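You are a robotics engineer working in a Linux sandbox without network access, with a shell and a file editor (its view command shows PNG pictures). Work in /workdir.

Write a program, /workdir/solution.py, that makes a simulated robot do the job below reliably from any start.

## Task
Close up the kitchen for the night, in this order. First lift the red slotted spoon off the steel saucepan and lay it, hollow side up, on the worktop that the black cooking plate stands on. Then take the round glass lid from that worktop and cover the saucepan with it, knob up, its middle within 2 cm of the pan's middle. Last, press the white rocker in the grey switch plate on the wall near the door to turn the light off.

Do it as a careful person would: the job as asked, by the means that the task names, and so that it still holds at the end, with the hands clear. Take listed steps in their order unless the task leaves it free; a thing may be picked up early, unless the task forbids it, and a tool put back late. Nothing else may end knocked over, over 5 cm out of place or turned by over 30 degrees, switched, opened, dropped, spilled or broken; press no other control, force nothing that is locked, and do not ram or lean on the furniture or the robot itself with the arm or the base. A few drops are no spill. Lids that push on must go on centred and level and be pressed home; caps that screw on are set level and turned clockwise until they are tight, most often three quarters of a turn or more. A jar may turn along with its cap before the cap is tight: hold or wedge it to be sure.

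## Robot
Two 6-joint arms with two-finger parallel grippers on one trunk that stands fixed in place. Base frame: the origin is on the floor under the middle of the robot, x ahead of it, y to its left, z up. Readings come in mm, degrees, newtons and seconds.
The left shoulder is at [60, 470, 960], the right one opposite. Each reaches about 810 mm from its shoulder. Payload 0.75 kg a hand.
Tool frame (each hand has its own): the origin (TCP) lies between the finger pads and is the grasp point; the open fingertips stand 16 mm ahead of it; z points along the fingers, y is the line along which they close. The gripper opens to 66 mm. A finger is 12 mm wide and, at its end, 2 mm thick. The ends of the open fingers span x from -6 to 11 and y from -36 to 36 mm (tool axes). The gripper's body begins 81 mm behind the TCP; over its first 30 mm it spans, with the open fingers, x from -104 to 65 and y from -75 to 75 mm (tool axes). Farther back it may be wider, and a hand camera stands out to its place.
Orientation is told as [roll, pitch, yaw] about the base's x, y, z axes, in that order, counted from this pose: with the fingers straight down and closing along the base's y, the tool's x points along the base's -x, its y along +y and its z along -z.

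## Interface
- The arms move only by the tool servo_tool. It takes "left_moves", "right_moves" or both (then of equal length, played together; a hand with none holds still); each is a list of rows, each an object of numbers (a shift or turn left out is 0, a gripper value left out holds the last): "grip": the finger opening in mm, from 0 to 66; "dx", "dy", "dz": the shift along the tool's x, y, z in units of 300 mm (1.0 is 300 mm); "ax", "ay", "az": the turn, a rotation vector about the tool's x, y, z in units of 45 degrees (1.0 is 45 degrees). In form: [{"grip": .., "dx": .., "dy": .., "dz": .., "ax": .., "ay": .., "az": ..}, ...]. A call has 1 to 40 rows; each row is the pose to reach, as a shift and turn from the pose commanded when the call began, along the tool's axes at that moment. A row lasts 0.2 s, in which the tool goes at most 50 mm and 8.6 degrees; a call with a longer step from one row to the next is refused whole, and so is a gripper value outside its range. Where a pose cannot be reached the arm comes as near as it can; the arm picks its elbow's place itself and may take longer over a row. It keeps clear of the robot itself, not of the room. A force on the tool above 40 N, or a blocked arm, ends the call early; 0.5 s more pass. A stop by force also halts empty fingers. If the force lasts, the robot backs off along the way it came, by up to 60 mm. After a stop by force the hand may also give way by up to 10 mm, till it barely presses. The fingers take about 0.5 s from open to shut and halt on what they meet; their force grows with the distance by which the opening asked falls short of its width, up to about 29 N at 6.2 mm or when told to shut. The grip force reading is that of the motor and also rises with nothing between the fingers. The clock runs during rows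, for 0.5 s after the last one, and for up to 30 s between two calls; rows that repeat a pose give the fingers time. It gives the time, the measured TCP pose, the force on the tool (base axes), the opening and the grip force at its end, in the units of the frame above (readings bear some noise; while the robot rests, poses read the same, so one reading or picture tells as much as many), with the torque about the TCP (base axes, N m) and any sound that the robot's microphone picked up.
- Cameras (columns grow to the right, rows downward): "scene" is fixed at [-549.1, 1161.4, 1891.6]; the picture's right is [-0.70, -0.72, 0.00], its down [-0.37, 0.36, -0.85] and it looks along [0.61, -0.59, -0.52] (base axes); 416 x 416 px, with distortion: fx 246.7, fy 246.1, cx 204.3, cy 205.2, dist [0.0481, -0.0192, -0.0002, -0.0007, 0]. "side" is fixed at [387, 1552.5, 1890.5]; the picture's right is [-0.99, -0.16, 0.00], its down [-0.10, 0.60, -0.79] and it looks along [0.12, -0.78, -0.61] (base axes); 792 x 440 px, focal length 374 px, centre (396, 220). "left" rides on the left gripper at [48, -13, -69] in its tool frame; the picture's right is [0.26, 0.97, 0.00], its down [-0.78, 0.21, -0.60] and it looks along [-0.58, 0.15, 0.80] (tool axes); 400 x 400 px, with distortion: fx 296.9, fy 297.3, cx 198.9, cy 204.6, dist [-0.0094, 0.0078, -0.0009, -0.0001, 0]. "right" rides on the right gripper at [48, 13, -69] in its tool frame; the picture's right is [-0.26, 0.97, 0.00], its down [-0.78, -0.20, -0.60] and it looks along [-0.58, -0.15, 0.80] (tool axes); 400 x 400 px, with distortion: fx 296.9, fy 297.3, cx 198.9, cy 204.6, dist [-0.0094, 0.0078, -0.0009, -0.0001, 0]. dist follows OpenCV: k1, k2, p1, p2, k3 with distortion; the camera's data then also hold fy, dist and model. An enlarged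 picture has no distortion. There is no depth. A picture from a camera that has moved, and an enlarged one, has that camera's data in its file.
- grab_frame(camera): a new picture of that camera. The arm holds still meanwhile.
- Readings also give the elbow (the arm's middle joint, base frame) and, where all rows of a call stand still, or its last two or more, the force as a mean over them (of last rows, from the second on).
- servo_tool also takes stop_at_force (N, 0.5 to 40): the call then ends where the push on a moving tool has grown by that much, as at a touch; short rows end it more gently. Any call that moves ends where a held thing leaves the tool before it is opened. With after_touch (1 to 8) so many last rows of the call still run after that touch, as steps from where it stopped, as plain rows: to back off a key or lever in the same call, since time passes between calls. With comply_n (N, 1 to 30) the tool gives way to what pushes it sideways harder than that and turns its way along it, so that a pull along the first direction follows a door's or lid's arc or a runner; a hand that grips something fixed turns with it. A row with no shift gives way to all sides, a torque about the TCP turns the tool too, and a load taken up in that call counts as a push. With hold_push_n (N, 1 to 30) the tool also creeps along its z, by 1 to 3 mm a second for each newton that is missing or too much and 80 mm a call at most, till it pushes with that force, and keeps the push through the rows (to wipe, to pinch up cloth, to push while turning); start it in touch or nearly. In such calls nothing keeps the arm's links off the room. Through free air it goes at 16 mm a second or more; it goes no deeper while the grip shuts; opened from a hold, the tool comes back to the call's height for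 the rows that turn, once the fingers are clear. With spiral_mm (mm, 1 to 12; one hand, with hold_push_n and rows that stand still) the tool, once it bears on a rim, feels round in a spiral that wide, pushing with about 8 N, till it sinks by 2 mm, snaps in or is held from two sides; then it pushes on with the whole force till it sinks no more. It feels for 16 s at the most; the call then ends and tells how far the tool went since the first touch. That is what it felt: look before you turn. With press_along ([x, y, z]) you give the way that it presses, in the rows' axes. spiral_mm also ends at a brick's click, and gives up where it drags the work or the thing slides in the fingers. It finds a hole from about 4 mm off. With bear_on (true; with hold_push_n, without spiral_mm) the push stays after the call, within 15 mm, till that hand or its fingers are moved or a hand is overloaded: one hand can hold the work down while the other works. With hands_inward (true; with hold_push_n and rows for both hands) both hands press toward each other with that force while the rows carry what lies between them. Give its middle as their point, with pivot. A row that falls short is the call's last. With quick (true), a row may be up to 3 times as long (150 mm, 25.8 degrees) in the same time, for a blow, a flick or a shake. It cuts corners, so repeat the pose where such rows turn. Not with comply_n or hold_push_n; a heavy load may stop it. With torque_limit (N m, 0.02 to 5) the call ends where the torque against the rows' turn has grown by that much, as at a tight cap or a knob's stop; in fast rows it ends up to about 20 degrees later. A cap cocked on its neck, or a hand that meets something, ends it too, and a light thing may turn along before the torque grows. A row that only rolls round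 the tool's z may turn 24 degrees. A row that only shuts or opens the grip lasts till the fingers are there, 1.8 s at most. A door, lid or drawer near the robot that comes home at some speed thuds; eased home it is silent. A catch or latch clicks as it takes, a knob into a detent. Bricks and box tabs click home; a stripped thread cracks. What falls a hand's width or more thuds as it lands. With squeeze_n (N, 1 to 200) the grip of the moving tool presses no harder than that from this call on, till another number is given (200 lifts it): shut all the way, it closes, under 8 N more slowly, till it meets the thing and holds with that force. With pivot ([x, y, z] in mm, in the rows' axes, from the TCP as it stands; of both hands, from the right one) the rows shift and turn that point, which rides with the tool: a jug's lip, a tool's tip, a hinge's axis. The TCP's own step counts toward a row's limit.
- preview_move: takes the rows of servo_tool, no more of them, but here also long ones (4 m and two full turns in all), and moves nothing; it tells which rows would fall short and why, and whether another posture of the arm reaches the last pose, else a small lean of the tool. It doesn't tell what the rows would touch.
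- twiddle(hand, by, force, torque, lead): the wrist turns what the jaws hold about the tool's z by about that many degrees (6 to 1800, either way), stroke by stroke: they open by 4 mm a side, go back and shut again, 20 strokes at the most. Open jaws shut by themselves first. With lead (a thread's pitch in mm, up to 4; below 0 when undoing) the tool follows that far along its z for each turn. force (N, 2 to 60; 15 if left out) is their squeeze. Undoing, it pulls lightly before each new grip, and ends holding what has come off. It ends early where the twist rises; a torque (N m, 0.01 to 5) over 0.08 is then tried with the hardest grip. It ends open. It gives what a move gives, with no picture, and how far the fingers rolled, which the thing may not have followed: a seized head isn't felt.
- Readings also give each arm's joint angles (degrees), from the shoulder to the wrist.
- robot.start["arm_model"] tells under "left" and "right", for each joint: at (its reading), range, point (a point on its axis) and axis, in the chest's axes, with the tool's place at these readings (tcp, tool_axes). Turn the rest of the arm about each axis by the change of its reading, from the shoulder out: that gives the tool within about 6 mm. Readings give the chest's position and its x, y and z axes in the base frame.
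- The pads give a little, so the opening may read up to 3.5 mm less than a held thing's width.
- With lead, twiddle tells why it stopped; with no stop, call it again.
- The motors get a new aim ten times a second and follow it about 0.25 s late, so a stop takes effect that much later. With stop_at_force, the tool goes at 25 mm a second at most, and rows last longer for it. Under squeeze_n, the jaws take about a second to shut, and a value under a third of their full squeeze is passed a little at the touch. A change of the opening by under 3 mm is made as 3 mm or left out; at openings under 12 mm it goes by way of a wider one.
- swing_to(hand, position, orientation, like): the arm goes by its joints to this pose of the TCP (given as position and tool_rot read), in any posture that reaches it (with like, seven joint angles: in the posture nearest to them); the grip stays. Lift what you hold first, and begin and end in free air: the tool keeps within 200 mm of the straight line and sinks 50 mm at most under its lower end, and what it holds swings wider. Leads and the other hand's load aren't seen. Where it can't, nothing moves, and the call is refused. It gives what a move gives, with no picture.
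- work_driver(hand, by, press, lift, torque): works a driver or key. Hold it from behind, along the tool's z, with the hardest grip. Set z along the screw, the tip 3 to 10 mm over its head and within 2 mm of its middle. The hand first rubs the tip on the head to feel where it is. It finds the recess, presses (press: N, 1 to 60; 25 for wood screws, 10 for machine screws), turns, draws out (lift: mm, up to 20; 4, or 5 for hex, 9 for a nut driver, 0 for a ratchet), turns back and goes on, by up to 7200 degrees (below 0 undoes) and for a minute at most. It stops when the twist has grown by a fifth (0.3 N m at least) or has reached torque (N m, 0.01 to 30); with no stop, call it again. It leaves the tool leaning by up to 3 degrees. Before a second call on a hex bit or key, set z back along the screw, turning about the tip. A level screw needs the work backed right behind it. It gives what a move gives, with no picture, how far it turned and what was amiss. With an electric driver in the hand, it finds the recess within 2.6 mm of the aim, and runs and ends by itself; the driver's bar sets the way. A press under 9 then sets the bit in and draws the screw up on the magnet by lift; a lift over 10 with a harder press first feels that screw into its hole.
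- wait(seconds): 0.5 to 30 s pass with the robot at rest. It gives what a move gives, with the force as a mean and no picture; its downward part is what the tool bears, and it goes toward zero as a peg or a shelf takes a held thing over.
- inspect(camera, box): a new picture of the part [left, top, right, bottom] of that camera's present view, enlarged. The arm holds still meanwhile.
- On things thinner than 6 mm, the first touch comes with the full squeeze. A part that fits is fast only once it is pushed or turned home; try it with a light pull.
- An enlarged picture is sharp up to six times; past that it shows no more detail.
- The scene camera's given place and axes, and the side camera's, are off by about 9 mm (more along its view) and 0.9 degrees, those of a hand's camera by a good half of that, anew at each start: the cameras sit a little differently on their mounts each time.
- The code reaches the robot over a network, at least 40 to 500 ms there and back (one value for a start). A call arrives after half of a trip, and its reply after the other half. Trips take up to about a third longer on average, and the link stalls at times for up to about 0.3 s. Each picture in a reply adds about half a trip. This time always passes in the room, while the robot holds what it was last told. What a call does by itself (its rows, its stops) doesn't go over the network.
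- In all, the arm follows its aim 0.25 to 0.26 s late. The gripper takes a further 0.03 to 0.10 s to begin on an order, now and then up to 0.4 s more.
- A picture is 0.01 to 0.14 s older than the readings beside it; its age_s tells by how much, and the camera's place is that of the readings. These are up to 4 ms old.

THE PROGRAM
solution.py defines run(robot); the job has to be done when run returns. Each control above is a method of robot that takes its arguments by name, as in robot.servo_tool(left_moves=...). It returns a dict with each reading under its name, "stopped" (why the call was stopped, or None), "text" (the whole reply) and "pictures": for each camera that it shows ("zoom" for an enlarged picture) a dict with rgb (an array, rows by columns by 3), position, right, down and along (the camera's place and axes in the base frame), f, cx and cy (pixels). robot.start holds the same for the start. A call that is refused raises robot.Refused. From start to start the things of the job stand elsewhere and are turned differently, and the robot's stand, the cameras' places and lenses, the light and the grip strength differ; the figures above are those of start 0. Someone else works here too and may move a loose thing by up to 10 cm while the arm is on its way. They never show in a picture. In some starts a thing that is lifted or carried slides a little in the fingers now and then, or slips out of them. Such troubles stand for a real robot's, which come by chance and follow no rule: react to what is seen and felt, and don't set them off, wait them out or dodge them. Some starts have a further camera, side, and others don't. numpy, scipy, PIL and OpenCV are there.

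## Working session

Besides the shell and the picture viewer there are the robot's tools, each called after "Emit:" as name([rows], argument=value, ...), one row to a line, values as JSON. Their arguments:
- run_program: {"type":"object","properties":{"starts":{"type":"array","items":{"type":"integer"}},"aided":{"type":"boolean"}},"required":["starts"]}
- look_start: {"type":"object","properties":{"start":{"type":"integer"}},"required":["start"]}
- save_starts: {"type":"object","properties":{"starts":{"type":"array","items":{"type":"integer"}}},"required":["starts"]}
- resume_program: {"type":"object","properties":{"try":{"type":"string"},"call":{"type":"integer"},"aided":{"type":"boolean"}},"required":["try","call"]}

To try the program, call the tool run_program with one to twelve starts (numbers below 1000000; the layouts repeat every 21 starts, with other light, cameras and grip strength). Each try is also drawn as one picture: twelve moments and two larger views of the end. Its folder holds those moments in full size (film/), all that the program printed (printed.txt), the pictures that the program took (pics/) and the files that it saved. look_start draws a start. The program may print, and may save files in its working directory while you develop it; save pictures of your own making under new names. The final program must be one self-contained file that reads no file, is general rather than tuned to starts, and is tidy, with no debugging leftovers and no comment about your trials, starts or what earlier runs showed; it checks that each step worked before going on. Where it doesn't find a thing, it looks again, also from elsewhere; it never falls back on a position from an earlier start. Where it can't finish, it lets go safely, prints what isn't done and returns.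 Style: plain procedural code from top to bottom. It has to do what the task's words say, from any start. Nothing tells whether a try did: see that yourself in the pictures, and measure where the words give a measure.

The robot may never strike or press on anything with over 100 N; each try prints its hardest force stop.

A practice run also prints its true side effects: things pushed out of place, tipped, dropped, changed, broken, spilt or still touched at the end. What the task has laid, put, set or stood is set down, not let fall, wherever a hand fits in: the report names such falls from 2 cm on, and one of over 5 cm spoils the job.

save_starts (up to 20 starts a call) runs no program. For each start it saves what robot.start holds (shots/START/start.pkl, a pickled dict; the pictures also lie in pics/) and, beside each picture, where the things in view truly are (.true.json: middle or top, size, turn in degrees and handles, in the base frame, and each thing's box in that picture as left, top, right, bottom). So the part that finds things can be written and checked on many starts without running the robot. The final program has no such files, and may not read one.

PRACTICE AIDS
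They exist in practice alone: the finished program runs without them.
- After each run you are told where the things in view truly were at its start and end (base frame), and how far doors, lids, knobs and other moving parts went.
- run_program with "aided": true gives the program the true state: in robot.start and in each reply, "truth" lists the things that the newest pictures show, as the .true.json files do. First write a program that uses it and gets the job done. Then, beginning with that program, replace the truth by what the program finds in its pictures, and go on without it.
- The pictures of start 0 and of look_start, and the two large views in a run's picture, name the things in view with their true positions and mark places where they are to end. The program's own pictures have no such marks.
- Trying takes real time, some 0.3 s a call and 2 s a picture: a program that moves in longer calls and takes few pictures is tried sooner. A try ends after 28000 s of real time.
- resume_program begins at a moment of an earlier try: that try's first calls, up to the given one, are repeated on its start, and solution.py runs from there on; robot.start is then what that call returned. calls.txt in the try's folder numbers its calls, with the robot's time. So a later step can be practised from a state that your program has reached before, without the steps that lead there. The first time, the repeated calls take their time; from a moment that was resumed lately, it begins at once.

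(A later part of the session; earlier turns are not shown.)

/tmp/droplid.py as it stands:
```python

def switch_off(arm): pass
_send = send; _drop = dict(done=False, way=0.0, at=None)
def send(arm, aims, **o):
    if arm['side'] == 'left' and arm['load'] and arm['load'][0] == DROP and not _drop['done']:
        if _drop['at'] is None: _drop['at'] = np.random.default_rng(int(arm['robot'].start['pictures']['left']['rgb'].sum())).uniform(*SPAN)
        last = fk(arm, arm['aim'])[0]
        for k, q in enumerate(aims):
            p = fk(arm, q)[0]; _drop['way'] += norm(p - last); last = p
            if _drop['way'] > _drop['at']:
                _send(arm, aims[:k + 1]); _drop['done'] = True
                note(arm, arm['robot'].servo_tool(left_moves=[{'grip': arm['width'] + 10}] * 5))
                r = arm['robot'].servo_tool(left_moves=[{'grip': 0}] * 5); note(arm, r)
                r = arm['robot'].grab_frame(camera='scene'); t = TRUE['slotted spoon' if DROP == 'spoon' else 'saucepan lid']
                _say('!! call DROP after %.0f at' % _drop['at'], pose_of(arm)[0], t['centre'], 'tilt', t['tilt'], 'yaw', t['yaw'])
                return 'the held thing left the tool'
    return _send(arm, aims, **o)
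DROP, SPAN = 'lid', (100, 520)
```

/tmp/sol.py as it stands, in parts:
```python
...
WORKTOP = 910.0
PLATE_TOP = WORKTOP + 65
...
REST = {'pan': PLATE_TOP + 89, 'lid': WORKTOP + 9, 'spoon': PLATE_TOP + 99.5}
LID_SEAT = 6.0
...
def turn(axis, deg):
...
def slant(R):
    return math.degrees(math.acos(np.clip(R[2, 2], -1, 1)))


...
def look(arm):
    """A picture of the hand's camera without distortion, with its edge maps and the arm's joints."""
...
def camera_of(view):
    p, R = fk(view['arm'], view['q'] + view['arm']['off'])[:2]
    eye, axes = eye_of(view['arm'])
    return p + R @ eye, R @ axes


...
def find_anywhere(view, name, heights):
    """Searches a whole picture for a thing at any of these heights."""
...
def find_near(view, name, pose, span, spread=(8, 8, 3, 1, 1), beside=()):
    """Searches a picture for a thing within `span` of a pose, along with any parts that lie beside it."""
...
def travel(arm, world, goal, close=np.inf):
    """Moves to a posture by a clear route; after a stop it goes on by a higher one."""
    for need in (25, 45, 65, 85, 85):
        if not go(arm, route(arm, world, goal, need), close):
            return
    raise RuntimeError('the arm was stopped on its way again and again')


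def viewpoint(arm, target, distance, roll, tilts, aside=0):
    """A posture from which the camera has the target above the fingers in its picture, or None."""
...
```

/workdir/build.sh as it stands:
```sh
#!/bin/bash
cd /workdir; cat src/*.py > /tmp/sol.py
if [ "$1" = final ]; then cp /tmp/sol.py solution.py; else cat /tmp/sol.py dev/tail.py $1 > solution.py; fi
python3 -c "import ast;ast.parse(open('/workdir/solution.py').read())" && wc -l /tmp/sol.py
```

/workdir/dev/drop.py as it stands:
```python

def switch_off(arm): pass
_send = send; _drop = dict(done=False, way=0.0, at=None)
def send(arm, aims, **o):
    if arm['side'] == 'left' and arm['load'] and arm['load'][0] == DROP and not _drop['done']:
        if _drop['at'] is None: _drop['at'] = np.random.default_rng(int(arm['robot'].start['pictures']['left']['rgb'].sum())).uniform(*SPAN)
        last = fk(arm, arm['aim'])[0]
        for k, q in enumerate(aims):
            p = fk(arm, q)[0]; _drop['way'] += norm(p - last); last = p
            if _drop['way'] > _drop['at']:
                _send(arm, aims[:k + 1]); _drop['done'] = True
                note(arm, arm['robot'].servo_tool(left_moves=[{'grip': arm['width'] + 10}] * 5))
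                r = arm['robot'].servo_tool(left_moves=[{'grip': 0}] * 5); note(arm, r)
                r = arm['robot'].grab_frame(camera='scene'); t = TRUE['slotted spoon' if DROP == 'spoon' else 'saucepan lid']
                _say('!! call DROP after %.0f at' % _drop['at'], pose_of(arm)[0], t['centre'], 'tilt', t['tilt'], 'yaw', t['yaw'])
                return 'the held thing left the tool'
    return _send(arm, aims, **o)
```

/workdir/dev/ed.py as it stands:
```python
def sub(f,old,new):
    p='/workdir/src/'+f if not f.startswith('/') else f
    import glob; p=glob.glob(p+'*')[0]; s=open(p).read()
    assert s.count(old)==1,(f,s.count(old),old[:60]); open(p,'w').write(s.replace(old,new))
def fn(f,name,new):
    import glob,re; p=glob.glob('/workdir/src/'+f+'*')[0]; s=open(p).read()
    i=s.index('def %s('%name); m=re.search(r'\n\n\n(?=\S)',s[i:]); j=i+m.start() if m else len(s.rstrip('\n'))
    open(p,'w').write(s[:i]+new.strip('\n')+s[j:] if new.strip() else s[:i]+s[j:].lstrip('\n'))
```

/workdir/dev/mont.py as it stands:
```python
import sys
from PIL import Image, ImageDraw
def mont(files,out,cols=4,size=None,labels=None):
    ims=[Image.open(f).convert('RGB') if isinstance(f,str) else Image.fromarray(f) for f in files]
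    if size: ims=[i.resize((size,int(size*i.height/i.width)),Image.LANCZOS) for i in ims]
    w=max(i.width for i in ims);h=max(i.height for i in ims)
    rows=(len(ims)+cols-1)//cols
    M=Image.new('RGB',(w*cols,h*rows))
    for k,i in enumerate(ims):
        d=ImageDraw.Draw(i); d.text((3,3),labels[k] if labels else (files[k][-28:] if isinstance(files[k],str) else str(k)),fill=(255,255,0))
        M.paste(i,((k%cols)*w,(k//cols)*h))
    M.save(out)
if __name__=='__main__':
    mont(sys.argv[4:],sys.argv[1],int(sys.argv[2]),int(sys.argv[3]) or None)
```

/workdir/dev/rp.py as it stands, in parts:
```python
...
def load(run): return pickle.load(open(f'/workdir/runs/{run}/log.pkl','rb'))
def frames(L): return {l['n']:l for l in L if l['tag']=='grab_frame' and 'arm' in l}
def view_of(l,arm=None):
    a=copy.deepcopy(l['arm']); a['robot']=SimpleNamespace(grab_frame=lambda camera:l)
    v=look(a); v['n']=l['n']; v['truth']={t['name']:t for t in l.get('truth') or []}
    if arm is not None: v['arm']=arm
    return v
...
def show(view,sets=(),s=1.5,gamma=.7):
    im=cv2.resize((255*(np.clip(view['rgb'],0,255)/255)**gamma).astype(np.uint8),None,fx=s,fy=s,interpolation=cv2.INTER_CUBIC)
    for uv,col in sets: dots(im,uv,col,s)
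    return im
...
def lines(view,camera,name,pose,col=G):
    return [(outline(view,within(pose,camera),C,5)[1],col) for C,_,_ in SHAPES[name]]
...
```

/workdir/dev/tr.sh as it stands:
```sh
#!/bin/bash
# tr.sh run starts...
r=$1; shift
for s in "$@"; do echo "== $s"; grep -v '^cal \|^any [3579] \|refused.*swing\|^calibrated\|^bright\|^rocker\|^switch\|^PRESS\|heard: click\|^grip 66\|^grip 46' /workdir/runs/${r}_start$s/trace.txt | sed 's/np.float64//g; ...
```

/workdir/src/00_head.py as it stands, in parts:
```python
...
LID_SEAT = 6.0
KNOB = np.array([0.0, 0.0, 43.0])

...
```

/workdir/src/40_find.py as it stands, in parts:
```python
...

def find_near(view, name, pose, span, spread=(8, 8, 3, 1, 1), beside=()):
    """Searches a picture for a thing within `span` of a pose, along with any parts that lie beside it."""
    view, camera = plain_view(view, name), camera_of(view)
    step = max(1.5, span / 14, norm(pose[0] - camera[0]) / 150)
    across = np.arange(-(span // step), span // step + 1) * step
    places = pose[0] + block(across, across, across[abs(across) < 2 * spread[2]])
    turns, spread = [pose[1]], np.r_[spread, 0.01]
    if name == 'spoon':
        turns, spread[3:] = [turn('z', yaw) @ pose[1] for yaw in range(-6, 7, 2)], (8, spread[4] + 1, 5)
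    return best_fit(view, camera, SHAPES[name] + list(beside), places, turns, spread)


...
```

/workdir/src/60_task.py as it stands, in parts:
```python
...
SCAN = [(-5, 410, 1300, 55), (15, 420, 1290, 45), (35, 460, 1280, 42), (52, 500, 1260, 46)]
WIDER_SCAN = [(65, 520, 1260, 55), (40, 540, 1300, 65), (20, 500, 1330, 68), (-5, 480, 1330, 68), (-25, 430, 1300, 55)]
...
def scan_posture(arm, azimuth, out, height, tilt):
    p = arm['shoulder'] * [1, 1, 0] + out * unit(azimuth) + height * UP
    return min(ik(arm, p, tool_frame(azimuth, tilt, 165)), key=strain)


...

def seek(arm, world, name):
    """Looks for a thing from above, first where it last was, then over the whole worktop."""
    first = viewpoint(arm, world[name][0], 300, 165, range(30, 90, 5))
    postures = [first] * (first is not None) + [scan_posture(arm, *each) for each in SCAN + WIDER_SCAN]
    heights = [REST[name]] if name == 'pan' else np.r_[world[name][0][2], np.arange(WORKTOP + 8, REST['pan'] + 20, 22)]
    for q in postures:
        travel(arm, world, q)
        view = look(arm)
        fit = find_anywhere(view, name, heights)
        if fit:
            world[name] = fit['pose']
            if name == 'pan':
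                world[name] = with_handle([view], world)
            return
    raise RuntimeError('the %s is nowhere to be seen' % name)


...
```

```bash
cd /workdir; for s in 111 112 114 115 116 117 118 119; do echo == $s; grep -A40 DROP runs/025_start$s/trace.txt | grep 'DROP\|any.*spoon\|near.*spoon\|None None\|grip 0\|SPOON' | sed 's/  */ /g; s/, .size.: [^]]*\]//; s/, .foot.*//; s/{.name.: .slotted spoon.,//' | awk '!/^any.* - /|| c++<2' | cut -c1-135 | head -$([ $s = 119 -o $s = 114 -o $s = 111 ] && echo 9 || echo 3); done
```

```text
== 111
!! call DROP after 113 at [ 430.3 563.5 1135.3] [220.0, 563.0, 894.0] tilt 21 yaw -7.0
any 40 spoon sc0.59 n23 [4 7 0] p[213.2 594.8 916.2] sl2.7 - true [220. 563. 889.] 1.3s
any 42 spoon none - true [220. 563. 889.] 0.0s
== 112
!! call DROP after 88 at [ 587.3 530.6 1102.3] [534.0, 569.0, 1078.0] tilt 1 yaw 146.0
any 42 spoon none - true [ 519. 587. 1069.] 0.0s
any 46 spoon none - true [ 519. 587. 1069.] 0.0s
== 114
!! call DROP after 22 at [ 473.8 348.6 1089.7] [562.0, 350.0, 1078.0] tilt 1 yaw -5.0
any 47 spoon sc0.96 n84 [8 6 8] p[489.9 635.8 913.4] sl4.9 OK true [489. 648. 917.] 1.1s
== 115
!! call DROP after 217 at [ 476.6 495.5 1179.2] [624.0, 516.0, 987.0] tilt 0 yaw -12.0
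any 40 spoon sc0.22 n18 [1 0 4] p[562.7 508.7 920. ] sl1.4 - true [624. 516. 982.] 0.1s
any 42 spoon sc0.74 n42 [5 8 0] p[607.6 529.9 980.3] sl2.7 - true [624. 516. 982.] 1.7s
== 116
!! call DROP after 84 at [ 525.6 370.5 1134.4] [587.0, 424.0, 1077.0] tilt 1 yaw 48.0
any 39 spoon sc0.44 n10 [0 4 0] p[ 742. 397.7 1032.5] sl4.1 - true [ 587. 424. 1072.] 1.7s
any 41 spoon sc0.85 n73 [1 8 4] p[ 589.5 436. 1066.8] sl2.7 OK true [ 587. 424. 1072.] 2.6s
== 117
!! call DROP after 219 at [ 510.5 378.8 1160.9] [534.0, 501.0, 981.0] tilt 15 yaw 50.0
any 40 spoon sc0.86 n49 [1 7 7] p[540.3 495.9 979.2] sl15.4 OK true [534. 501. 976.] 1.3s
near 45 spoon 12 sc0.82 n130 [4 5 8] p[541.3 494.2 981.5] sl16.0 d [ 1. -1.6 2.3] true [534. 501. 976.]
== 118
!! call DROP after 74 at [ 543.9 371.7 1117.6] [590.0, 438.0, 1077.0] tilt 1 yaw 55.0
any 43 spoon none - true [ 590. 438. 1072.] 0.0s
any 45 spoon sc0.90 n130 [9 8 8] p[ 591.7 444.9 1076.4] sl1.0 OK true [ 590. 438. 1072.] 2.8s
== 119
!! call DROP after 182 at [ 511. 385. 1161.6] [436.0, 651.0, 954.0] tilt 165 yaw 86.0
any 41 spoon sc0.80 n76 [8 5 3] p[435.9 643.1 923.6] sl5.6 OK true [436. 651. 949.] 2.6s
near 45 spoon 12 sc0.48 n84 [2 1 6] p[430.3 654.4 929.8] sl5.7 d [-5.6 11.3 6.3] true [436. 651. 949.]
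near 47 spoon 12 sc0.48 n85 [3 1 6] p[434.8 659.3 936.5] sl7.8 d [4.6 4.9 6.7] true [436. 651. 949.]
grip 0 -> 11.5 tcp [429.3 604. 945.1]
any 57 spoon sc0.72 n80 [9 3 7] p[446.8 651.9 933.5] sl6.7 OK true [434. 652. 949.] 1.3s
near 60 spoon 12 sc0.29 n53 [0 3 5] p[454.3 640.1 929.9] sl10.2 d [ 7.6 -11.8 -3.6] true [434. 652. 949.]
any 62 spoon sc0.69 n90 [8 4 7] p[442.5 651.6 939.1] sl9.4 OK true [434. 652. 949.] 1.5s
near 64 spoon 12 sc0.52 n111 [7 1 7] p[431.2 663.3 942.9] sl11.5 d [-11.3 11.7 3.8] true [434. 652. 949.]
```

```bash
cd /workdir; W=150 dev/tr.sh 025 114 | tail -n +2 | tail -12; cat runs/025_start114/printed.txt | tail -2 | cut -c1-200; (cat dev/drop.py; echo "DROP, SPAN = 'lid', (100, 520)") > /tmp/droplid.py; cat /tmp/map.py | head -30
```

```text
!! call DROP after 22 at [ 473.8 348.6 1089.7] [562.0, 350.0, 1078.0] tilt 1 yaw -5.0
held 33 spoon sc0.66 n111 [3 6 8] p[-62.6 -0.9 51.4] sl149.7 w 21.6 change [18.2 -1.5 21.3] [-1.4 9.4 -0.6] slant now 10.8 true tilt 8
choose spoon 4876 [-39. 3. 0. 118. 33. 42. -68.] [419. 664.1 930.8] 0.0s
held 35 spoon sc0.65 n110 [3 7 9] p[-58.2 -2.1 72.3] sl139.0 w 21.3 change [ 4.4 -1.2 20.9] [ 3.8 10.6 -1.2] slant now 10.9 true tilt 9
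choose spoon 4556 [-45. 2. 0. 124. 54. 43. -88.] [407.8 666.6 931.4] 0.0s
held 38 spoon sc0.50 n94 [1 7 8] p[-49.3 -2.4 89.9] sl127.8 w 21.0 change [ 8.9 -0.3 17.6] [ 0.6 11.2 -0.9] slant now 11.1 true tilt 10
choose spoon 4358 [ -51. 2. 0. 130. 74. 46. -111.] [398.1 668.2 930.3] 0.1s
held 40 spoon sc0.35 n63 [1 5 6] p[-39.2 -1.9 93.1] sl114.4 w 21.0 change [10.1 0.6 3.2] [-2.6 13.4 -1.3] slant now 13.9 true tilt 10
 !! call 41 stopped in row 4 (left hand): the held thing left the tool; the commanded pose is now the measured one []
grip 38 -> 38.1 tcp [398.1 670.2 931.7]
any 47 spoon sc0.96 n84 [8 6 8] p[489.9 635.8 913.4] sl4.9 OK true [489. 648. 917.] 1.1s
any 49 lid sc0.74 n84 [4 5 4] p[445.4 822.5 930. ] sl0.8 OK true [452. 838. 919.] 0.5s
Not done: laying the spoon on the worktop, covering the pan, turning the light off. Reason: the spoon lies where the hand cannot take it.
exec(open('/workdir/dev/rp.py').read())
def mapim(run):
    L=load(run); W=world_of(L); w=W['world']
    im=np.zeros(CELLS.shape[:2]+(3,),np.uint8); im[...,1]=np.clip(w['bare']*3+60*(w['bare']>0),0,255); im[...,0]=150*(w['plate']==0)
    im=cv2.resize(im,None,fx=2,fy=2,interpolation=cv2.INTER_NEAREST)
    px=lambda p:(int((p[1]-100)/2),int((p[0]-150)/2))
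    cv2.circle(im,px(w['lid'][0]),45,(255,255,255)); cv2.circle(im,px(w['pan'][0]),44,(255,255,255))
    cv2.line(im,px(w['pan'][0]+90*w['pan'][1][:,0]),px(w['pan'][0]+250*w['pan'][1][:,0]),(255,255,255),3)
    p,R=w['spoon']; cv2.line(im,px(p-160*R[:,0]),px(p+100*R[:,0]),(255,255,0),2); cv2.circle(im,px(p+112*R[:,0]),16,(255,255,0))
    T={}
    for l in L:
        for t in l.get('truth') or []: T[t['name']]=t
    t=T.get('slotted spoon')
    if t:
        p=np.array(t['centre']);u=unit(t['yaw']); cv2.line(im,px(p-160*u),px(p+100*u),(255,0,255),2); cv2.circle(im,px(p+112*u),16,(255,0,255))
    return np.ascontiguousarray(im[::-1,::-1])
if __name__=='__main__':
    runs=sys.argv[1:]; mont([mapim(r) for r in runs],'/tmp/m.png',3,520,labels=runs)
```

```bash
cd /workdir; W=190 dev/tr.sh 025 119 | tail -3; cat > /tmp/a.py <<'E'
exec(open('/workdir/dev/rp.py').read())
import os,re
ims=[]
for run in sorted(glob.glob('/workdir/runs/02[45]*')):
    run=os.path.basename(run); txt=open(f'/workdir/runs/{run}/trace.txt').read()
    ns=[int(m.group(1)) for m in re.finditer(r'any (\d+) spoon.* OK ',txt[txt.index('world'):])]
    L=load(run); F=frames(L)
    for n in ns[-3:] if '119' in run else ns[-1:]:
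        v=view_of(F[n]); t=v['truth']['slotted spoon']
        f=find_anywhere(v,'spoon',np.arange(918,1085,22)); p,R=f['pose']
        best=None
        for roll in (165,180,195):
            g=find_near(v,'spoon',(p,R@turn('x',roll)),15,(20,20,10,3,3))
            if best is None or g['score']>best['score']: best=g
        print(run,n,'tilt',t['tilt'],'up %.2f n%d'%(f['score'],f['count']),'down %.2f n%d'%(best['score'],best['count']),p[2].round(),best['pose'][0][2].round(),round(slant(best['pose'][1])))
        if '119' in run: ims.append(show(v,lines(v,camera_of(v),'spoon',f['pose'],Y)+lines(v,camera_of(v),'spoon',best['pose'],G),s=2))
mont(ims,'/tmp/m.png',3,450)
E
python3 /tmp/a.py
```

```text
grip 38 -> 37.8 tcp [435.3 648.2 932.2]
any 84 spoon sc0.90 n86 [8 5 8] p[477.8 629.2 911. ] sl4.1 OK true [478. 629. 911.] 1.0s
SPOON OK [477.8 629.2 911. ] {'name': 'slotted spoon', 'centre': [478.0, 629.0, 916.0], 'size': [324.0, 66.0, 23.0], 'yaw': -7.0, 'tilt': 172, 'foot_top_z': [898.0, 935.0], 'handles': [[375.
024_start100 41 tilt 0 up 0.96 n94 down 0.88 n77 914.0 921.0 169
024_start101 38 tilt 16 up 0.92 n116 down 0.89 n94 921.0 924.0 170
024_start102 42 tilt 0 up 0.94 n111 down 0.89 n87 919.0 926.0 167
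024_start103 42 tilt 0 up 0.95 n94 down 0.93 n83 917.0 922.0 170
024_start104 44 tilt 16 up 0.95 n110 down 0.95 n110 922.0 925.0 161
024_start105 38 tilt 16 up 0.88 n95 down 0.87 n81 918.0 921.0 169
024_start106 40 tilt 0 up 0.95 n87 down 0.93 n75 917.0 921.0 169
024_start107 41 tilt 16 up 0.95 n123 down 0.87 n102 921.0 921.0 170
024_start108 39 tilt 0 up 0.95 n95 down 0.83 n78 918.0 917.0 175
024_start109 44 tilt 0 up 0.94 n87 down 0.89 n72 916.0 917.0 169
024_start110 38 tilt 16 up 0.96 n95 down 0.92 n84 921.0 924.0 170
024_start113 54 tilt 0 up 0.94 n103 down 0.94 n98 921.0 926.0 175
025_start112 74 tilt 16 up 0.96 n102 down 0.86 n82 920.0 918.0 170
025_start114 47 tilt 0 up 0.96 n84 down 0.94 n82 913.0 922.0 169
025_start115 74 tilt 16 up 0.92 n100 down 0.86 n84 920.0 929.0 163
025_start116 70 tilt 0 up 0.96 n78 down 0.88 n72 915.0 914.0 176
025_start117 64 tilt 0 up 0.97 n81 down 0.95 n82 916.0 920.0 174
025_start118 69 tilt 0 up 0.95 n82 down 0.93 n71 915.0 921.0 169
025_start119 57 tilt 165 up 0.72 n80 down 0.87 n84 934.0 932.0 168
025_start119 62 tilt 165 up 0.68 n87 down 0.84 n93 935.0 957.0 165
025_start119 84 tilt 172 up 0.90 n86 down 0.94 n81 911.0 908.0 172
```

View /tmp/m.png

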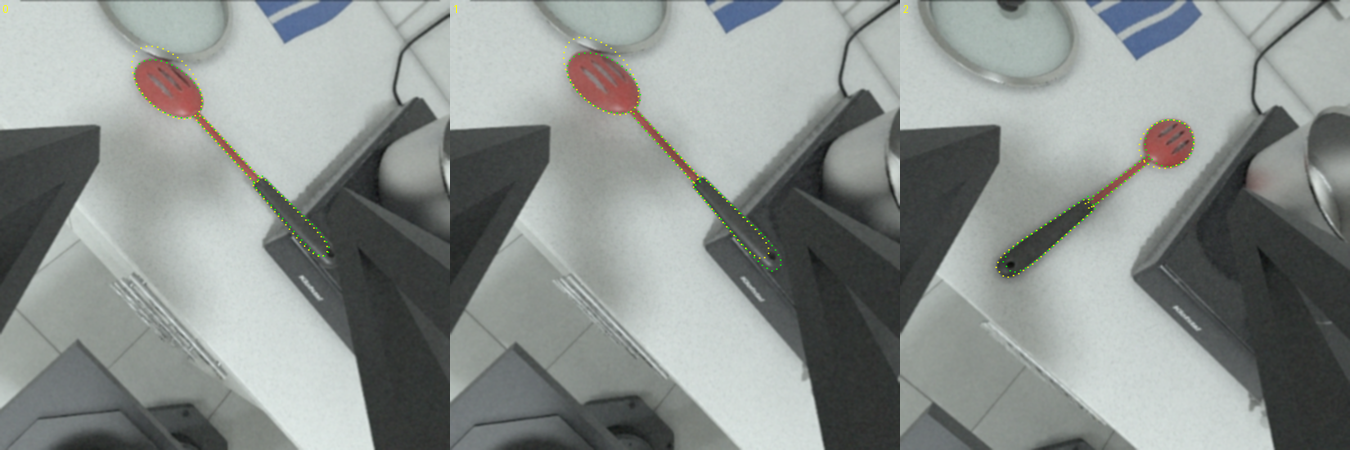

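```bash
cd /workdir; cat > /tmp/a.py <<'E'
exec(open('/workdir/dev/rp.py').read())
import os,re
for run in sorted(glob.glob('/workdir/runs/025*'))+sorted(glob.glob('/workdir/runs/024_start1[01][1369]')):
    run=os.path.basename(run); txt=open(f'/workdir/runs/{run}/trace.txt').read()
    ms={int(m.group(1)):m for m in re.finditer(r'near (\d+) spoon 12 .*? p\[(.*?)\]',txt)}
    L=load(run); F=frames(L)
    for n,m in list(ms.items())[1 if '025' in run else 0:]:
        v=view_of(F[n]); t=v['truth']['slotted spoon']
        pitch=np.degrees(np.arcsin((t['centre'][2]-5*np.cos(np.radians(t['tilt']))-t['handles'][0][2])/104))
        pose=np.array(m.group(2).split(),float),turn('z',t['yaw'])@turn('y',-pitch)
        f=find_near(v,'spoon',pose,12); g=find_near(v,'spoon',(pose[0],pose[1]@turn('x',180)),12)
        print(run,n,'tilt',t['tilt'],'pitch %.0f'%pitch,'up %.2f n%d'%(f['score'],f['count']),f['shares'],'down %.2f n%d'%(g['score'],g['count']),g['shares'])
E
python3 /tmp/a.py; cat > /tmp/e.py <<'E'
exec(open('/workdir/dev/ed.py').read())
sub('40',"""def find_near(view,""",'''def grounded(view, name, pose):
    """Slides a level thing along the line of sight to the height of what it rests on."""
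    (p, R), eye = pose, camera_of(view)[0]
    z = min(LEVELS[name], key=lambda z: abs(z - p[2]))
    if abs(z - p[2]) > 15 or abs(R[2, 0]) > 0.09 or name != 'spoon' and slant(R) > 5:
        return pose
    return eye + (p - eye) * (z - eye[2]) / (p[2] - eye[2]), R


def find_near(view,''')
sub('00',"KNOB = np.array","""# The heights at which they can lie level: on the worktop, on the cooking plate, on the pan.
LEVELS = {'lid': [WORKTOP + 9, PLATE_TOP + 9, REST['pan'] + LID_SEAT], 'spoon': [WORKTOP + 9, PLATE_TOP + 9, REST['spoon']]}
KNOB = np.array""")
fn('60','seek','''
def seek(arm, world, name):
    """Looks for a thing from above, first where it last was, then over the whole worktop."""
    first = viewpoint(arm, world[name][0], 300, 165, range(30, 90, 5))
    for q in [first] * (first is not None) + [scan_posture(arm, *each) for each in SCAN + WIDER_SCAN]:
        travel(arm, world, q)
        view = look(arm)
        fit = find_anywhere(view, name, np.linspace(LEVELS[name][0], LEVELS[name][2], 8))
        if fit:
            world[name] = grounded(view, name, fit['pose'])
            return
    raise RuntimeError('the %s is nowhere to be seen' % name)
''')
sub('40',"or name != 'spoon' and slant(R) > 5","or name == 'lid' and slant(R) > 5")
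E
python3 /tmp/e.py; grep -n "seek(" src/*.py | cut -c1-90; ./build.sh /tmp/droplid.py
```

```text
025_start112 56 tilt 16 pitch -4 up 0.81 n151 [0.8 0.5 0.9] down 0.77 n143 [0.8 0.4 0.9]
025_start115 48 tilt 0 pitch -1 up 0.82 n131 [0.4 0.8 0.9] down 0.68 n104 [0.4 0.3 0.8]
025_start115 60 tilt 16 pitch -0 up 0.81 n122 [0.4 0.7 0.9] down 0.60 n111 [0.5 0.3 0.9]
025_start116 47 tilt 1 pitch 0 up 0.83 n140 [0.6 0.6 1. ] down 0.62 n120 [0.7 0.2 0.9]
025_start116 51 tilt 1 pitch 0 up 0.86 n131 [0.6 0.7 0.9] down 0.66 n108 [0.7 0.2 0.9]
025_start117 45 tilt 15 pitch -4 up 0.75 n118 [0.5 0.6 0.7] down 0.63 n122 [0.5 0.2 0.8]
025_start118 51 tilt 1 pitch -1 up 0.82 n125 [0.6 0.6 0.9] down 0.68 n104 [0.7 0.2 0.8]
025_start119 45 tilt 165 pitch -12 up 0.64 n143 [0.8 0.1 0.9] down 0.79 n157 [0.9 0.3 0.9]
025_start119 47 tilt 165 pitch -12 up 0.66 n115 [0.8 0.1 0.7] down 0.82 n145 [0.8 0.5 0.8]
025_start119 60 tilt 165 pitch -12 up 0.31 n71 [0.  0.2 0.7] down 0.17 n41 [0.  0.1 0.5]
025_start119 64 tilt 165 pitch -12 up 0.68 n134 [0.7 0.3 0.9] down 0.81 n142 [0.8 0.4 0.9]
025_start119 67 tilt 165 pitch -12 up 0.69 n121 [0.9 0.3 0.8] down 0.79 n131 [0.8 0.5 1. ]
024_start101 23 tilt 1 pitch 0 up 0.77 n124 [0.6 0.7 0.8] down 0.56 n99 [0.6 0.2 0.8]
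024_start103 24 tilt 1 pitch 0 up 0.82 n144 [0.7 0.6 0.9] down 0.67 n118 [0.6 0.3 0.8]
024_start106 22 tilt 1 pitch 0 up 0.78 n122 [0.8 0.4 0.7] down 0.63 n116 [0.6 0.3 0.8]
024_start109 24 tilt 1 pitch 0 up 0.57 n82 [0.6 0.  0.8] down 0.67 n80 [0.7 0.  0.8]
024_start113 24 tilt 1 pitch 0 up 0.76 n109 [0.9 0.  0.9] down 0.79 n107 [0.9 0.  0.8]
024_start113 38 tilt 2 pitch -1 up 0.73 n97 [0.9 0.  0.8] down 0.68 n90 [0.9 0.  0.5]
src/60_task.py:67:def seek(arm, world, name):
src/60_task.py:118:            seek(arm, world, name)
src/60_task.py:134:        seek(arm, world, name)
src/60_task.py:173:        seek(arm, world, 'spoon')
src/60_task.py:176:        seek(arm, world, 'lid')
src/60_task.py:221:    seek(arm, world, 'lid')
src/60_task.py:232:        seek(arm, world, 'lid')
1322 /tmp/sol.py
```

Emit:
run_program(starts=[120,121,123,124,125,126,128,129], aided=true)

```text
start 120: the program ran to its end; ended at 196 s after 88 calls; force stops 0; side effects: none; picture: runs/026_start120/film.png
truly, at the start (base frame, mm): slotted spoon middle [603.0, 489.0, 1078.0], turned 69.0 degrees; right sink unit worktop top [588.0, 678.0, 910.0], turned -90.0 degrees; saucepan lid middle [394.0, 937.0, 939.0], turned 163.0 degrees; saucepan middle [538.0, 471.0, 1024.0], turned -151.0 degrees; light switch rocker middle [0.0, -635.0, 1243.0], turned to 7.0 degrees (shut -7.0, open 7.0); induction plate heat dial middle [397.0, 420.0, 947.0], turned to 210.0 degrees (shut 210.0, open 0.0); induction plate middle [573.0, 500.0, 942.0], turned -90.0 degrees
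truly, at the end (base frame, mm): slotted spoon middle [492.0, 677.0, 922.0], turned 12.0 degrees; right sink unit worktop top [588.0, 678.0, 910.0], turned -90.0 degrees; saucepan lid middle [610.0, 510.0, 1091.0], turned 114.0 degrees; saucepan middle [538.0, 471.0, 1024.0], turned -151.0 degrees; light switch rocker middle [0.0, -635.0, 1243.0], turned to 7.0 degrees (shut -7.0, open 7.0); induction plate middle [573.0, 500.0, 942.0], turned -90.0 degrees; induction plate heat dial middle [397.0, 420.0, 947.0], turned to 210.0 degrees (shut 210.0, open 0.0); induction plate plug middle [879.0, 700.0, 1080.0], turned -90.0 degrees
truly, parts that move: light switch rocker turns from -7 (shut) to 7 (open) degrees: 7 at the start, 7 to 7 on the way, 7 at the end; induction plate heat dial turns from 210 (shut) to 0 (open) degrees: 210 at the start, 210 to 210 on the way, 210 at the end; top sink unit drawer slides from 0 (shut) to 475 (open) mm: 0 at the start, 0 to 0 on the way, 0 at the end; second sink unit drawer slides from 0 (shut) to 475 (open) mm: 0 at the start, 0 to 0 on the way, 0 at the end
Done: the spoon lies on the worktop, the lid is on the pan and the light is off.

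start 121: the program ran to its end; ended at 236 s after 93 calls; force stops 0; side effects: none; picture: runs/026_start121/film.png
truly, at the start (base frame, mm): slotted spoon middle [644.0, 401.0, 1078.0], turned 10.0 degrees; right sink unit worktop top [638.0, 628.0, 910.0], turned -90.0 degrees; saucepan lid middle [494.0, 841.0, 939.0], turned 14.0 degrees; saucepan middle [595.0, 446.0, 1024.0], turned 150.0 degrees; light switch rocker middle [50.0, -685.0, 1243.0], turned to 7.0 degrees (shut -7.0, open 7.0); induction plate heat dial middle [447.0, 370.0, 947.0], turned to 210.0 degrees (shut 210.0, open 0.0); induction plate middle [623.0, 450.0, 942.0], turned -90.0 degrees
truly, at the end (base frame, mm): slotted spoon middle [554.0, 685.0, 922.0], turned 10.0 degrees; right sink unit worktop top [638.0, 628.0, 910.0], turned -90.0 degrees; saucepan lid middle [668.0, 404.0, 1091.0], turned -22.0 degrees; saucepan middle [595.0, 446.0, 1024.0], turned 150.0 degrees; light switch rocker middle [50.0, -685.0, 1243.0], turned to 7.0 degrees (shut -7.0, open 7.0); induction plate heat dial middle [447.0, 370.0, 947.0], turned to 210.0 degrees (shut 210.0, open 0.0); induction plate middle [623.0, 450.0, 942.0], turned -90.0 degrees; top sink unit drawer middle [575.0, 571.0, 787.0], slid to 0.0 (shut 0.0, open 475.0)
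truly, parts that move: light switch rocker turns from -7 (shut) to 7 (open) degrees: 7 at the start, 7 to 7 on the way, 7 at the end; induction plate heat dial turns from 210 (shut) to 0 (open) degrees: 210 at the start, 210 to 210 on the way, 210 at the end; top sink unit drawer slides from 0 (shut) to 475 (open) mm: 0 at the start, 0 to 0 on the way, 0 at the end; second sink unit drawer slides from 0 (shut) to 475 (open) mm: 0 at the start, 0 to 0 on the way, 0 at the end
Done: the spoon lies on the worktop, the lid is on the pan and the light is off.

start 123: the program ran to its end; ended at 432 s after 145 calls; force stops 0; side effects: saucepan lid was dropped, not set down; picture: runs/026_start123/film.png
truly, at the start (base frame, mm): slotted spoon middle [511.0, 453.0, 1078.0], turned -68.0 degrees; right sink unit worktop top [588.0, 678.0, 910.0], turned -90.0 degrees; saucepan lid middle [474.0, 806.0, 939.0], turned 83.0 degrees; saucepan middle [546.0, 510.0, 1024.0], turned 72.0 degrees; light switch rocker middle [0.0, -635.0, 1243.0], turned to 7.0 degrees (shut -7.0, open 7.0); induction plate heat dial middle [397.0, 420.0, 947.0], turned to 210.0 degrees (shut 210.0, open 0.0); induction plate middle [573.0, 500.0, 942.0], turned -90.0 degrees
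truly, at the end (base frame, mm): slotted spoon middle [340.0, 597.0, 922.0], turned -88.0 degrees; right sink unit worktop top [588.0, 678.0, 910.0], turned -90.0 degrees; saucepan lid middle [460.0, 720.0, 970.0], turned 79.0 degrees; saucepan middle [546.0, 510.0, 1024.0], turned 72.0 degrees; light switch rocker middle [0.0, -635.0, 1243.0], turned to 7.0 degrees (shut -7.0, open 7.0); induction plate heat dial middle [397.0, 420.0, 947.0], turned to 210.0 degrees (shut 210.0, open 0.0); induction plate middle [573.0, 500.0, 942.0], turned -90.0 degrees
truly, parts that move: light switch rocker turns from -7 (shut) to 7 (open) degrees: 7 at the start, 7 to 7 on the way, 7 at the end; induction plate heat dial turns from 210 (shut) to 0 (open) degrees: 210 at the start, 210 to 210 on the way, 210 at the end; top sink unit drawer slides from 0 (shut) to 475 (open) mm: 0 at the start, 0 to 0 on the way, 0 at the end; second sink unit drawer slides from 0 (shut) to 475 (open) mm: 0 at the start, 0 to 0 on the way, 0 at the end
Not done: covering the pan, turning the light off. Reason: the lid is nowhere to be seen.

start 124: the program ran to its end; ended at 175 s after 77 calls; force stops 0; side effects: saucepan lid was dropped, not set down; picture: runs/026_start124/film.png
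truly, at the start (base frame, mm): slotted spoon middle [612.0, 516.0, 1078.0], turned 93.0 degrees; right sink unit worktop top [588.0, 678.0, 910.0], turned -90.0 degrees; saucepan lid middle [466.0, 843.0, 939.0], turned 149.0 degrees; saucepan middle [560.0, 473.0, 1024.0], turned -128.0 degrees; light switch rocker middle [0.0, -635.0, 1243.0], turned to 7.0 degrees (shut -7.0, open 7.0); induction plate heat dial middle [397.0, 420.0, 947.0], turned to 210.0 degrees (shut 210.0, open 0.0); induction plate middle [573.0, 500.0, 942.0], turned -90.0 degrees
truly, at the end (base frame, mm): slotted spoon middle [609.0, 887.0, 922.0], turned 98.0 degrees; right sink unit worktop top [588.0, 678.0, 910.0], turned -90.0 degrees; saucepan lid middle [718.0, 818.0, 943.0], turned 128.0 degrees; saucepan middle [560.0, 473.0, 1024.0], turned -128.0 degrees; light switch rocker middle [0.0, -635.0, 1243.0], turned to 7.0 degrees (shut -7.0, open 7.0); induction plate heat dial middle [397.0, 420.0, 947.0], turned to 210.0 degrees (shut 210.0, open 0.0); induction plate middle [573.0, 500.0, 942.0], turned -90.0 degrees
truly, parts that move: light switch rocker turns from -7 (shut) to 7 (open) degrees: 7 at the start, 7 to 7 on the way, 7 at the end; induction plate heat dial turns from 210 (shut) to 0 (open) degrees: 210 at the start, 210 to 210 on the way, 210 at the end; top sink unit drawer slides from 0 (shut) to 475 (open) mm: 0 at the start, 0 to 0 on the way, 0 at the end; second sink unit drawer slides from 0 (shut) to 475 (open) mm: 0 at the start, 0 to 0 on the way, 0 at the end
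Not done: covering the pan, turning the light off. Reason: the lid is nowhere to be seen.

start 125: the program ran to its end; ended at 201 s after 92 calls; force stops 0; side effects: none; picture: runs/026_start125/film.png
truly, at the start (base frame, mm): slotted spoon middle [550.0, 532.0, 1078.0], turned 134.0 degrees; right sink unit worktop top [588.0, 678.0, 910.0], turned -90.0 degrees; saucepan lid middle [431.0, 863.0, 939.0], turned -162.0 degrees; saucepan middle [540.0, 466.0, 1024.0], turned -86.0 degrees; light switch rocker middle [0.0, -635.0, 1243.0], turned to 7.0 degrees (shut -7.0, open 7.0); induction plate heat dial middle [397.0, 420.0, 947.0], turned to 210.0 degrees (shut 210.0, open 0.0); induction plate middle [573.0, 500.0, 942.0], turned -90.0 degrees
truly, at the end (base frame, mm): slotted spoon middle [482.0, 732.0, 922.0], turned -170.0 degrees; right sink unit worktop top [588.0, 678.0, 910.0], turned -90.0 degrees; saucepan lid middle [535.0, 549.0, 1090.0], turned 164.0 degrees; saucepan middle [540.0, 466.0, 1024.0], turned -86.0 degrees; light switch rocker middle [0.0, -635.0, 1243.0], turned to 7.0 degrees (shut -7.0, open 7.0); induction plate middle [573.0, 500.0, 942.0], turned -90.0 degrees; induction plate heat dial middle [397.0, 420.0, 947.0], turned to 210.0 degrees (shut 210.0, open 0.0)
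truly, parts that move: light switch rocker turns from -7 (shut) to 7 (open) degrees: 7 at the start, 7 to 7 on the way, 7 at the end; induction plate heat dial turns from 210 (shut) to 0 (open) degrees: 210 at the start, 210 to 210 on the way, 210 at the end; top sink unit drawer slides from 0 (shut) to 475 (open) mm: 0 at the start, 0 to 0 on the way, 0 at the end; second sink unit drawer slides from 0 (shut) to 475 (open) mm: 0 at the start, 0 to 0 on the way, 0 at the end
Done: the spoon lies on the worktop, the lid is on the pan and the light is off.

start 126: the program ran to its end; ended at 280 s after 115 calls; force stops 0; side effects: none; picture: runs/026_start126/film.png
truly, at the start (base frame, mm): slotted spoon middle [642.0, 442.0, 1078.0], turned 40.0 degrees; right sink unit worktop top [638.0, 678.0, 910.0], turned -90.0 degrees; saucepan lid middle [544.0, 987.0, 939.0], turned 55.0 degrees; saucepan middle [577.0, 456.0, 1024.0], turned -180.0 degrees; light switch rocker middle [50.0, -635.0, 1243.0], turned to 7.0 degrees (shut -7.0, open 7.0); induction plate heat dial middle [447.0, 420.0, 947.0], turned to 210.0 degrees (shut 210.0, open 0.0); induction plate middle [623.0, 500.0, 942.0], turned -90.0 degrees
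truly, at the end (base frame, mm): slotted spoon middle [554.0, 680.0, 922.0], turned 1.0 degrees; right sink unit worktop top [638.0, 678.0, 910.0], turned -90.0 degrees; saucepan lid middle [659.0, 457.0, 1090.0], turned 14.0 degrees; saucepan middle [577.0, 457.0, 1024.0], turned -180.0 degrees; light switch rocker middle [50.0, -635.0, 1243.0], turned to 7.0 degrees (shut -7.0, open 7.0); induction plate middle [623.0, 500.0, 942.0], turned -90.0 degrees; induction plate heat dial middle [447.0, 420.0, 947.0], turned to 210.0 degrees (shut 210.0, open 0.0)
truly, parts that move: light switch rocker turns from -7 (shut) to 7 (open) degrees: 7 at the start, 7 to 7 on the way, 7 at the end; induction plate heat dial turns from 210 (shut) to 0 (open) degrees: 210 at the start, 210 to 210 on the way, 210 at the end; top sink unit drawer slides from 0 (shut) to 475 (open) mm: 0 at the start, 0 to 0 on the way, 0 at the end; second sink unit drawer slides from 0 (shut) to 475 (open) mm: 0 at the start, 0 to 0 on the way, 0 at the end
Done: the spoon lies on the worktop, the lid is on the pan and the light is off.

start 128: the program ran to its end; ended at 307 s after 114 calls; force stops 0; side effects: none; picture: runs/026_start128/film.png
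truly, at the start (base frame, mm): slotted spoon middle [592.0, 418.0, 1078.0], turned 31.0 degrees; right sink unit worktop top [588.0, 678.0, 910.0], turned -90.0 degrees; saucepan lid middle [489.0, 870.0, 939.0], turned -93.0 degrees; saucepan middle [530.0, 443.0, 1024.0], turned 171.0 degrees; light switch rocker middle [0.0, -635.0, 1243.0], turned to 7.0 degrees (shut -7.0, open 7.0); induction plate heat dial middle [397.0, 420.0, 947.0], turned to 210.0 degrees (shut 210.0, open 0.0); induction plate middle [573.0, 500.0, 942.0], turned -90.0 degrees
truly, at the end (base frame, mm): slotted spoon middle [557.0, 696.0, 922.0], turned -1.0 degrees; right sink unit worktop top [588.0, 678.0, 910.0], turned -90.0 degrees; saucepan lid middle [612.0, 431.0, 1090.0], turned -154.0 degrees; saucepan middle [530.0, 443.0, 1024.0], turned 171.0 degrees; light switch rocker middle [0.0, -635.0, 1243.0], turned to 7.0 degrees (shut -7.0, open 7.0); induction plate middle [573.0, 500.0, 942.0], turned -90.0 degrees; induction plate heat dial middle [397.0, 420.0, 947.0], turned to 210.0 degrees (shut 210.0, open 0.0)
truly, parts that move: light switch rocker turns from -7 (shut) to 7 (open) degrees: 7 at the start, 7 to 7 on the way, 7 at the end; induction plate heat dial turns from 210 (shut) to 0 (open) degrees: 210 at the start, 210 to 210 on the way, 210 at the end; top sink unit drawer slides from 0 (shut) to 475 (open) mm: 0 at the start, 0 to 0 on the way, 0 at the end; second sink unit drawer slides from 0 (shut) to 475 (open) mm: 0 at the start, 0 to 0 on the way, 0 at the end
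Done: the spoon lies on the worktop, the lid is on the pan and the light is off.

start 129: the program ran to its end; ended at 392 s after 143 calls; force stops 0; side effects: none; picture: runs/026_start129/film.png
truly, at the start (base frame, mm): slotted spoon middle [646.0, 471.0, 1078.0], turned 48.0 degrees; right sink unit worktop top [638.0, 628.0, 910.0], turned -90.0 degrees; saucepan lid middle [552.0, 905.0, 939.0], turned -23.0 degrees; saucepan middle [579.0, 477.0, 1024.0], turned -172.0 degrees; light switch rocker middle [50.0, -685.0, 1243.0], turned to 7.0 degrees (shut -7.0, open 7.0); induction plate heat dial middle [447.0, 370.0, 947.0], turned to 210.0 degrees (shut 210.0, open 0.0); induction plate middle [623.0, 450.0, 942.0], turned -90.0 degrees
truly, at the end (base frame, mm): slotted spoon middle [556.0, 656.0, 922.0], turned 4.0 degrees; right sink unit worktop top [638.0, 628.0, 910.0], turned -90.0 degrees; saucepan lid middle [661.0, 488.0, 1090.0], turned -62.0 degrees; saucepan middle [580.0, 477.0, 1024.0], turned -172.0 degrees; light switch rocker middle [50.0, -685.0, 1243.0], turned to 7.0 degrees (shut -7.0, open 7.0); induction plate heat dial middle [447.0, 370.0, 947.0], turned to 210.0 degrees (shut 210.0, open 0.0); induction plate middle [623.0, 450.0, 942.0], turned -90.0 degrees; top sink unit drawer middle [575.0, 571.0, 787.0], slid to 0.0 (shut 0.0, open 475.0)
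truly, parts that move: light switch rocker turns from -7 (shut) to 7 (open) degrees: 7 at the start, 7 to 7 on the way, 7 at the end; induction plate heat dial turns from 210 (shut) to 0 (open) degrees: 210 at the start, 210 to 210 on the way, 210 at the end; top sink unit drawer slides from 0 (shut) to 475 (open) mm: 0 at the start, 0 to 0 on the way, 0 at the end; second sink unit drawer slides from 0 (shut) to 475 (open) mm: 0 at the start, 0 to 0 on the way, 0 at the end
Done: the spoon lies on the worktop, the lid is on the pan and the light is off.
```

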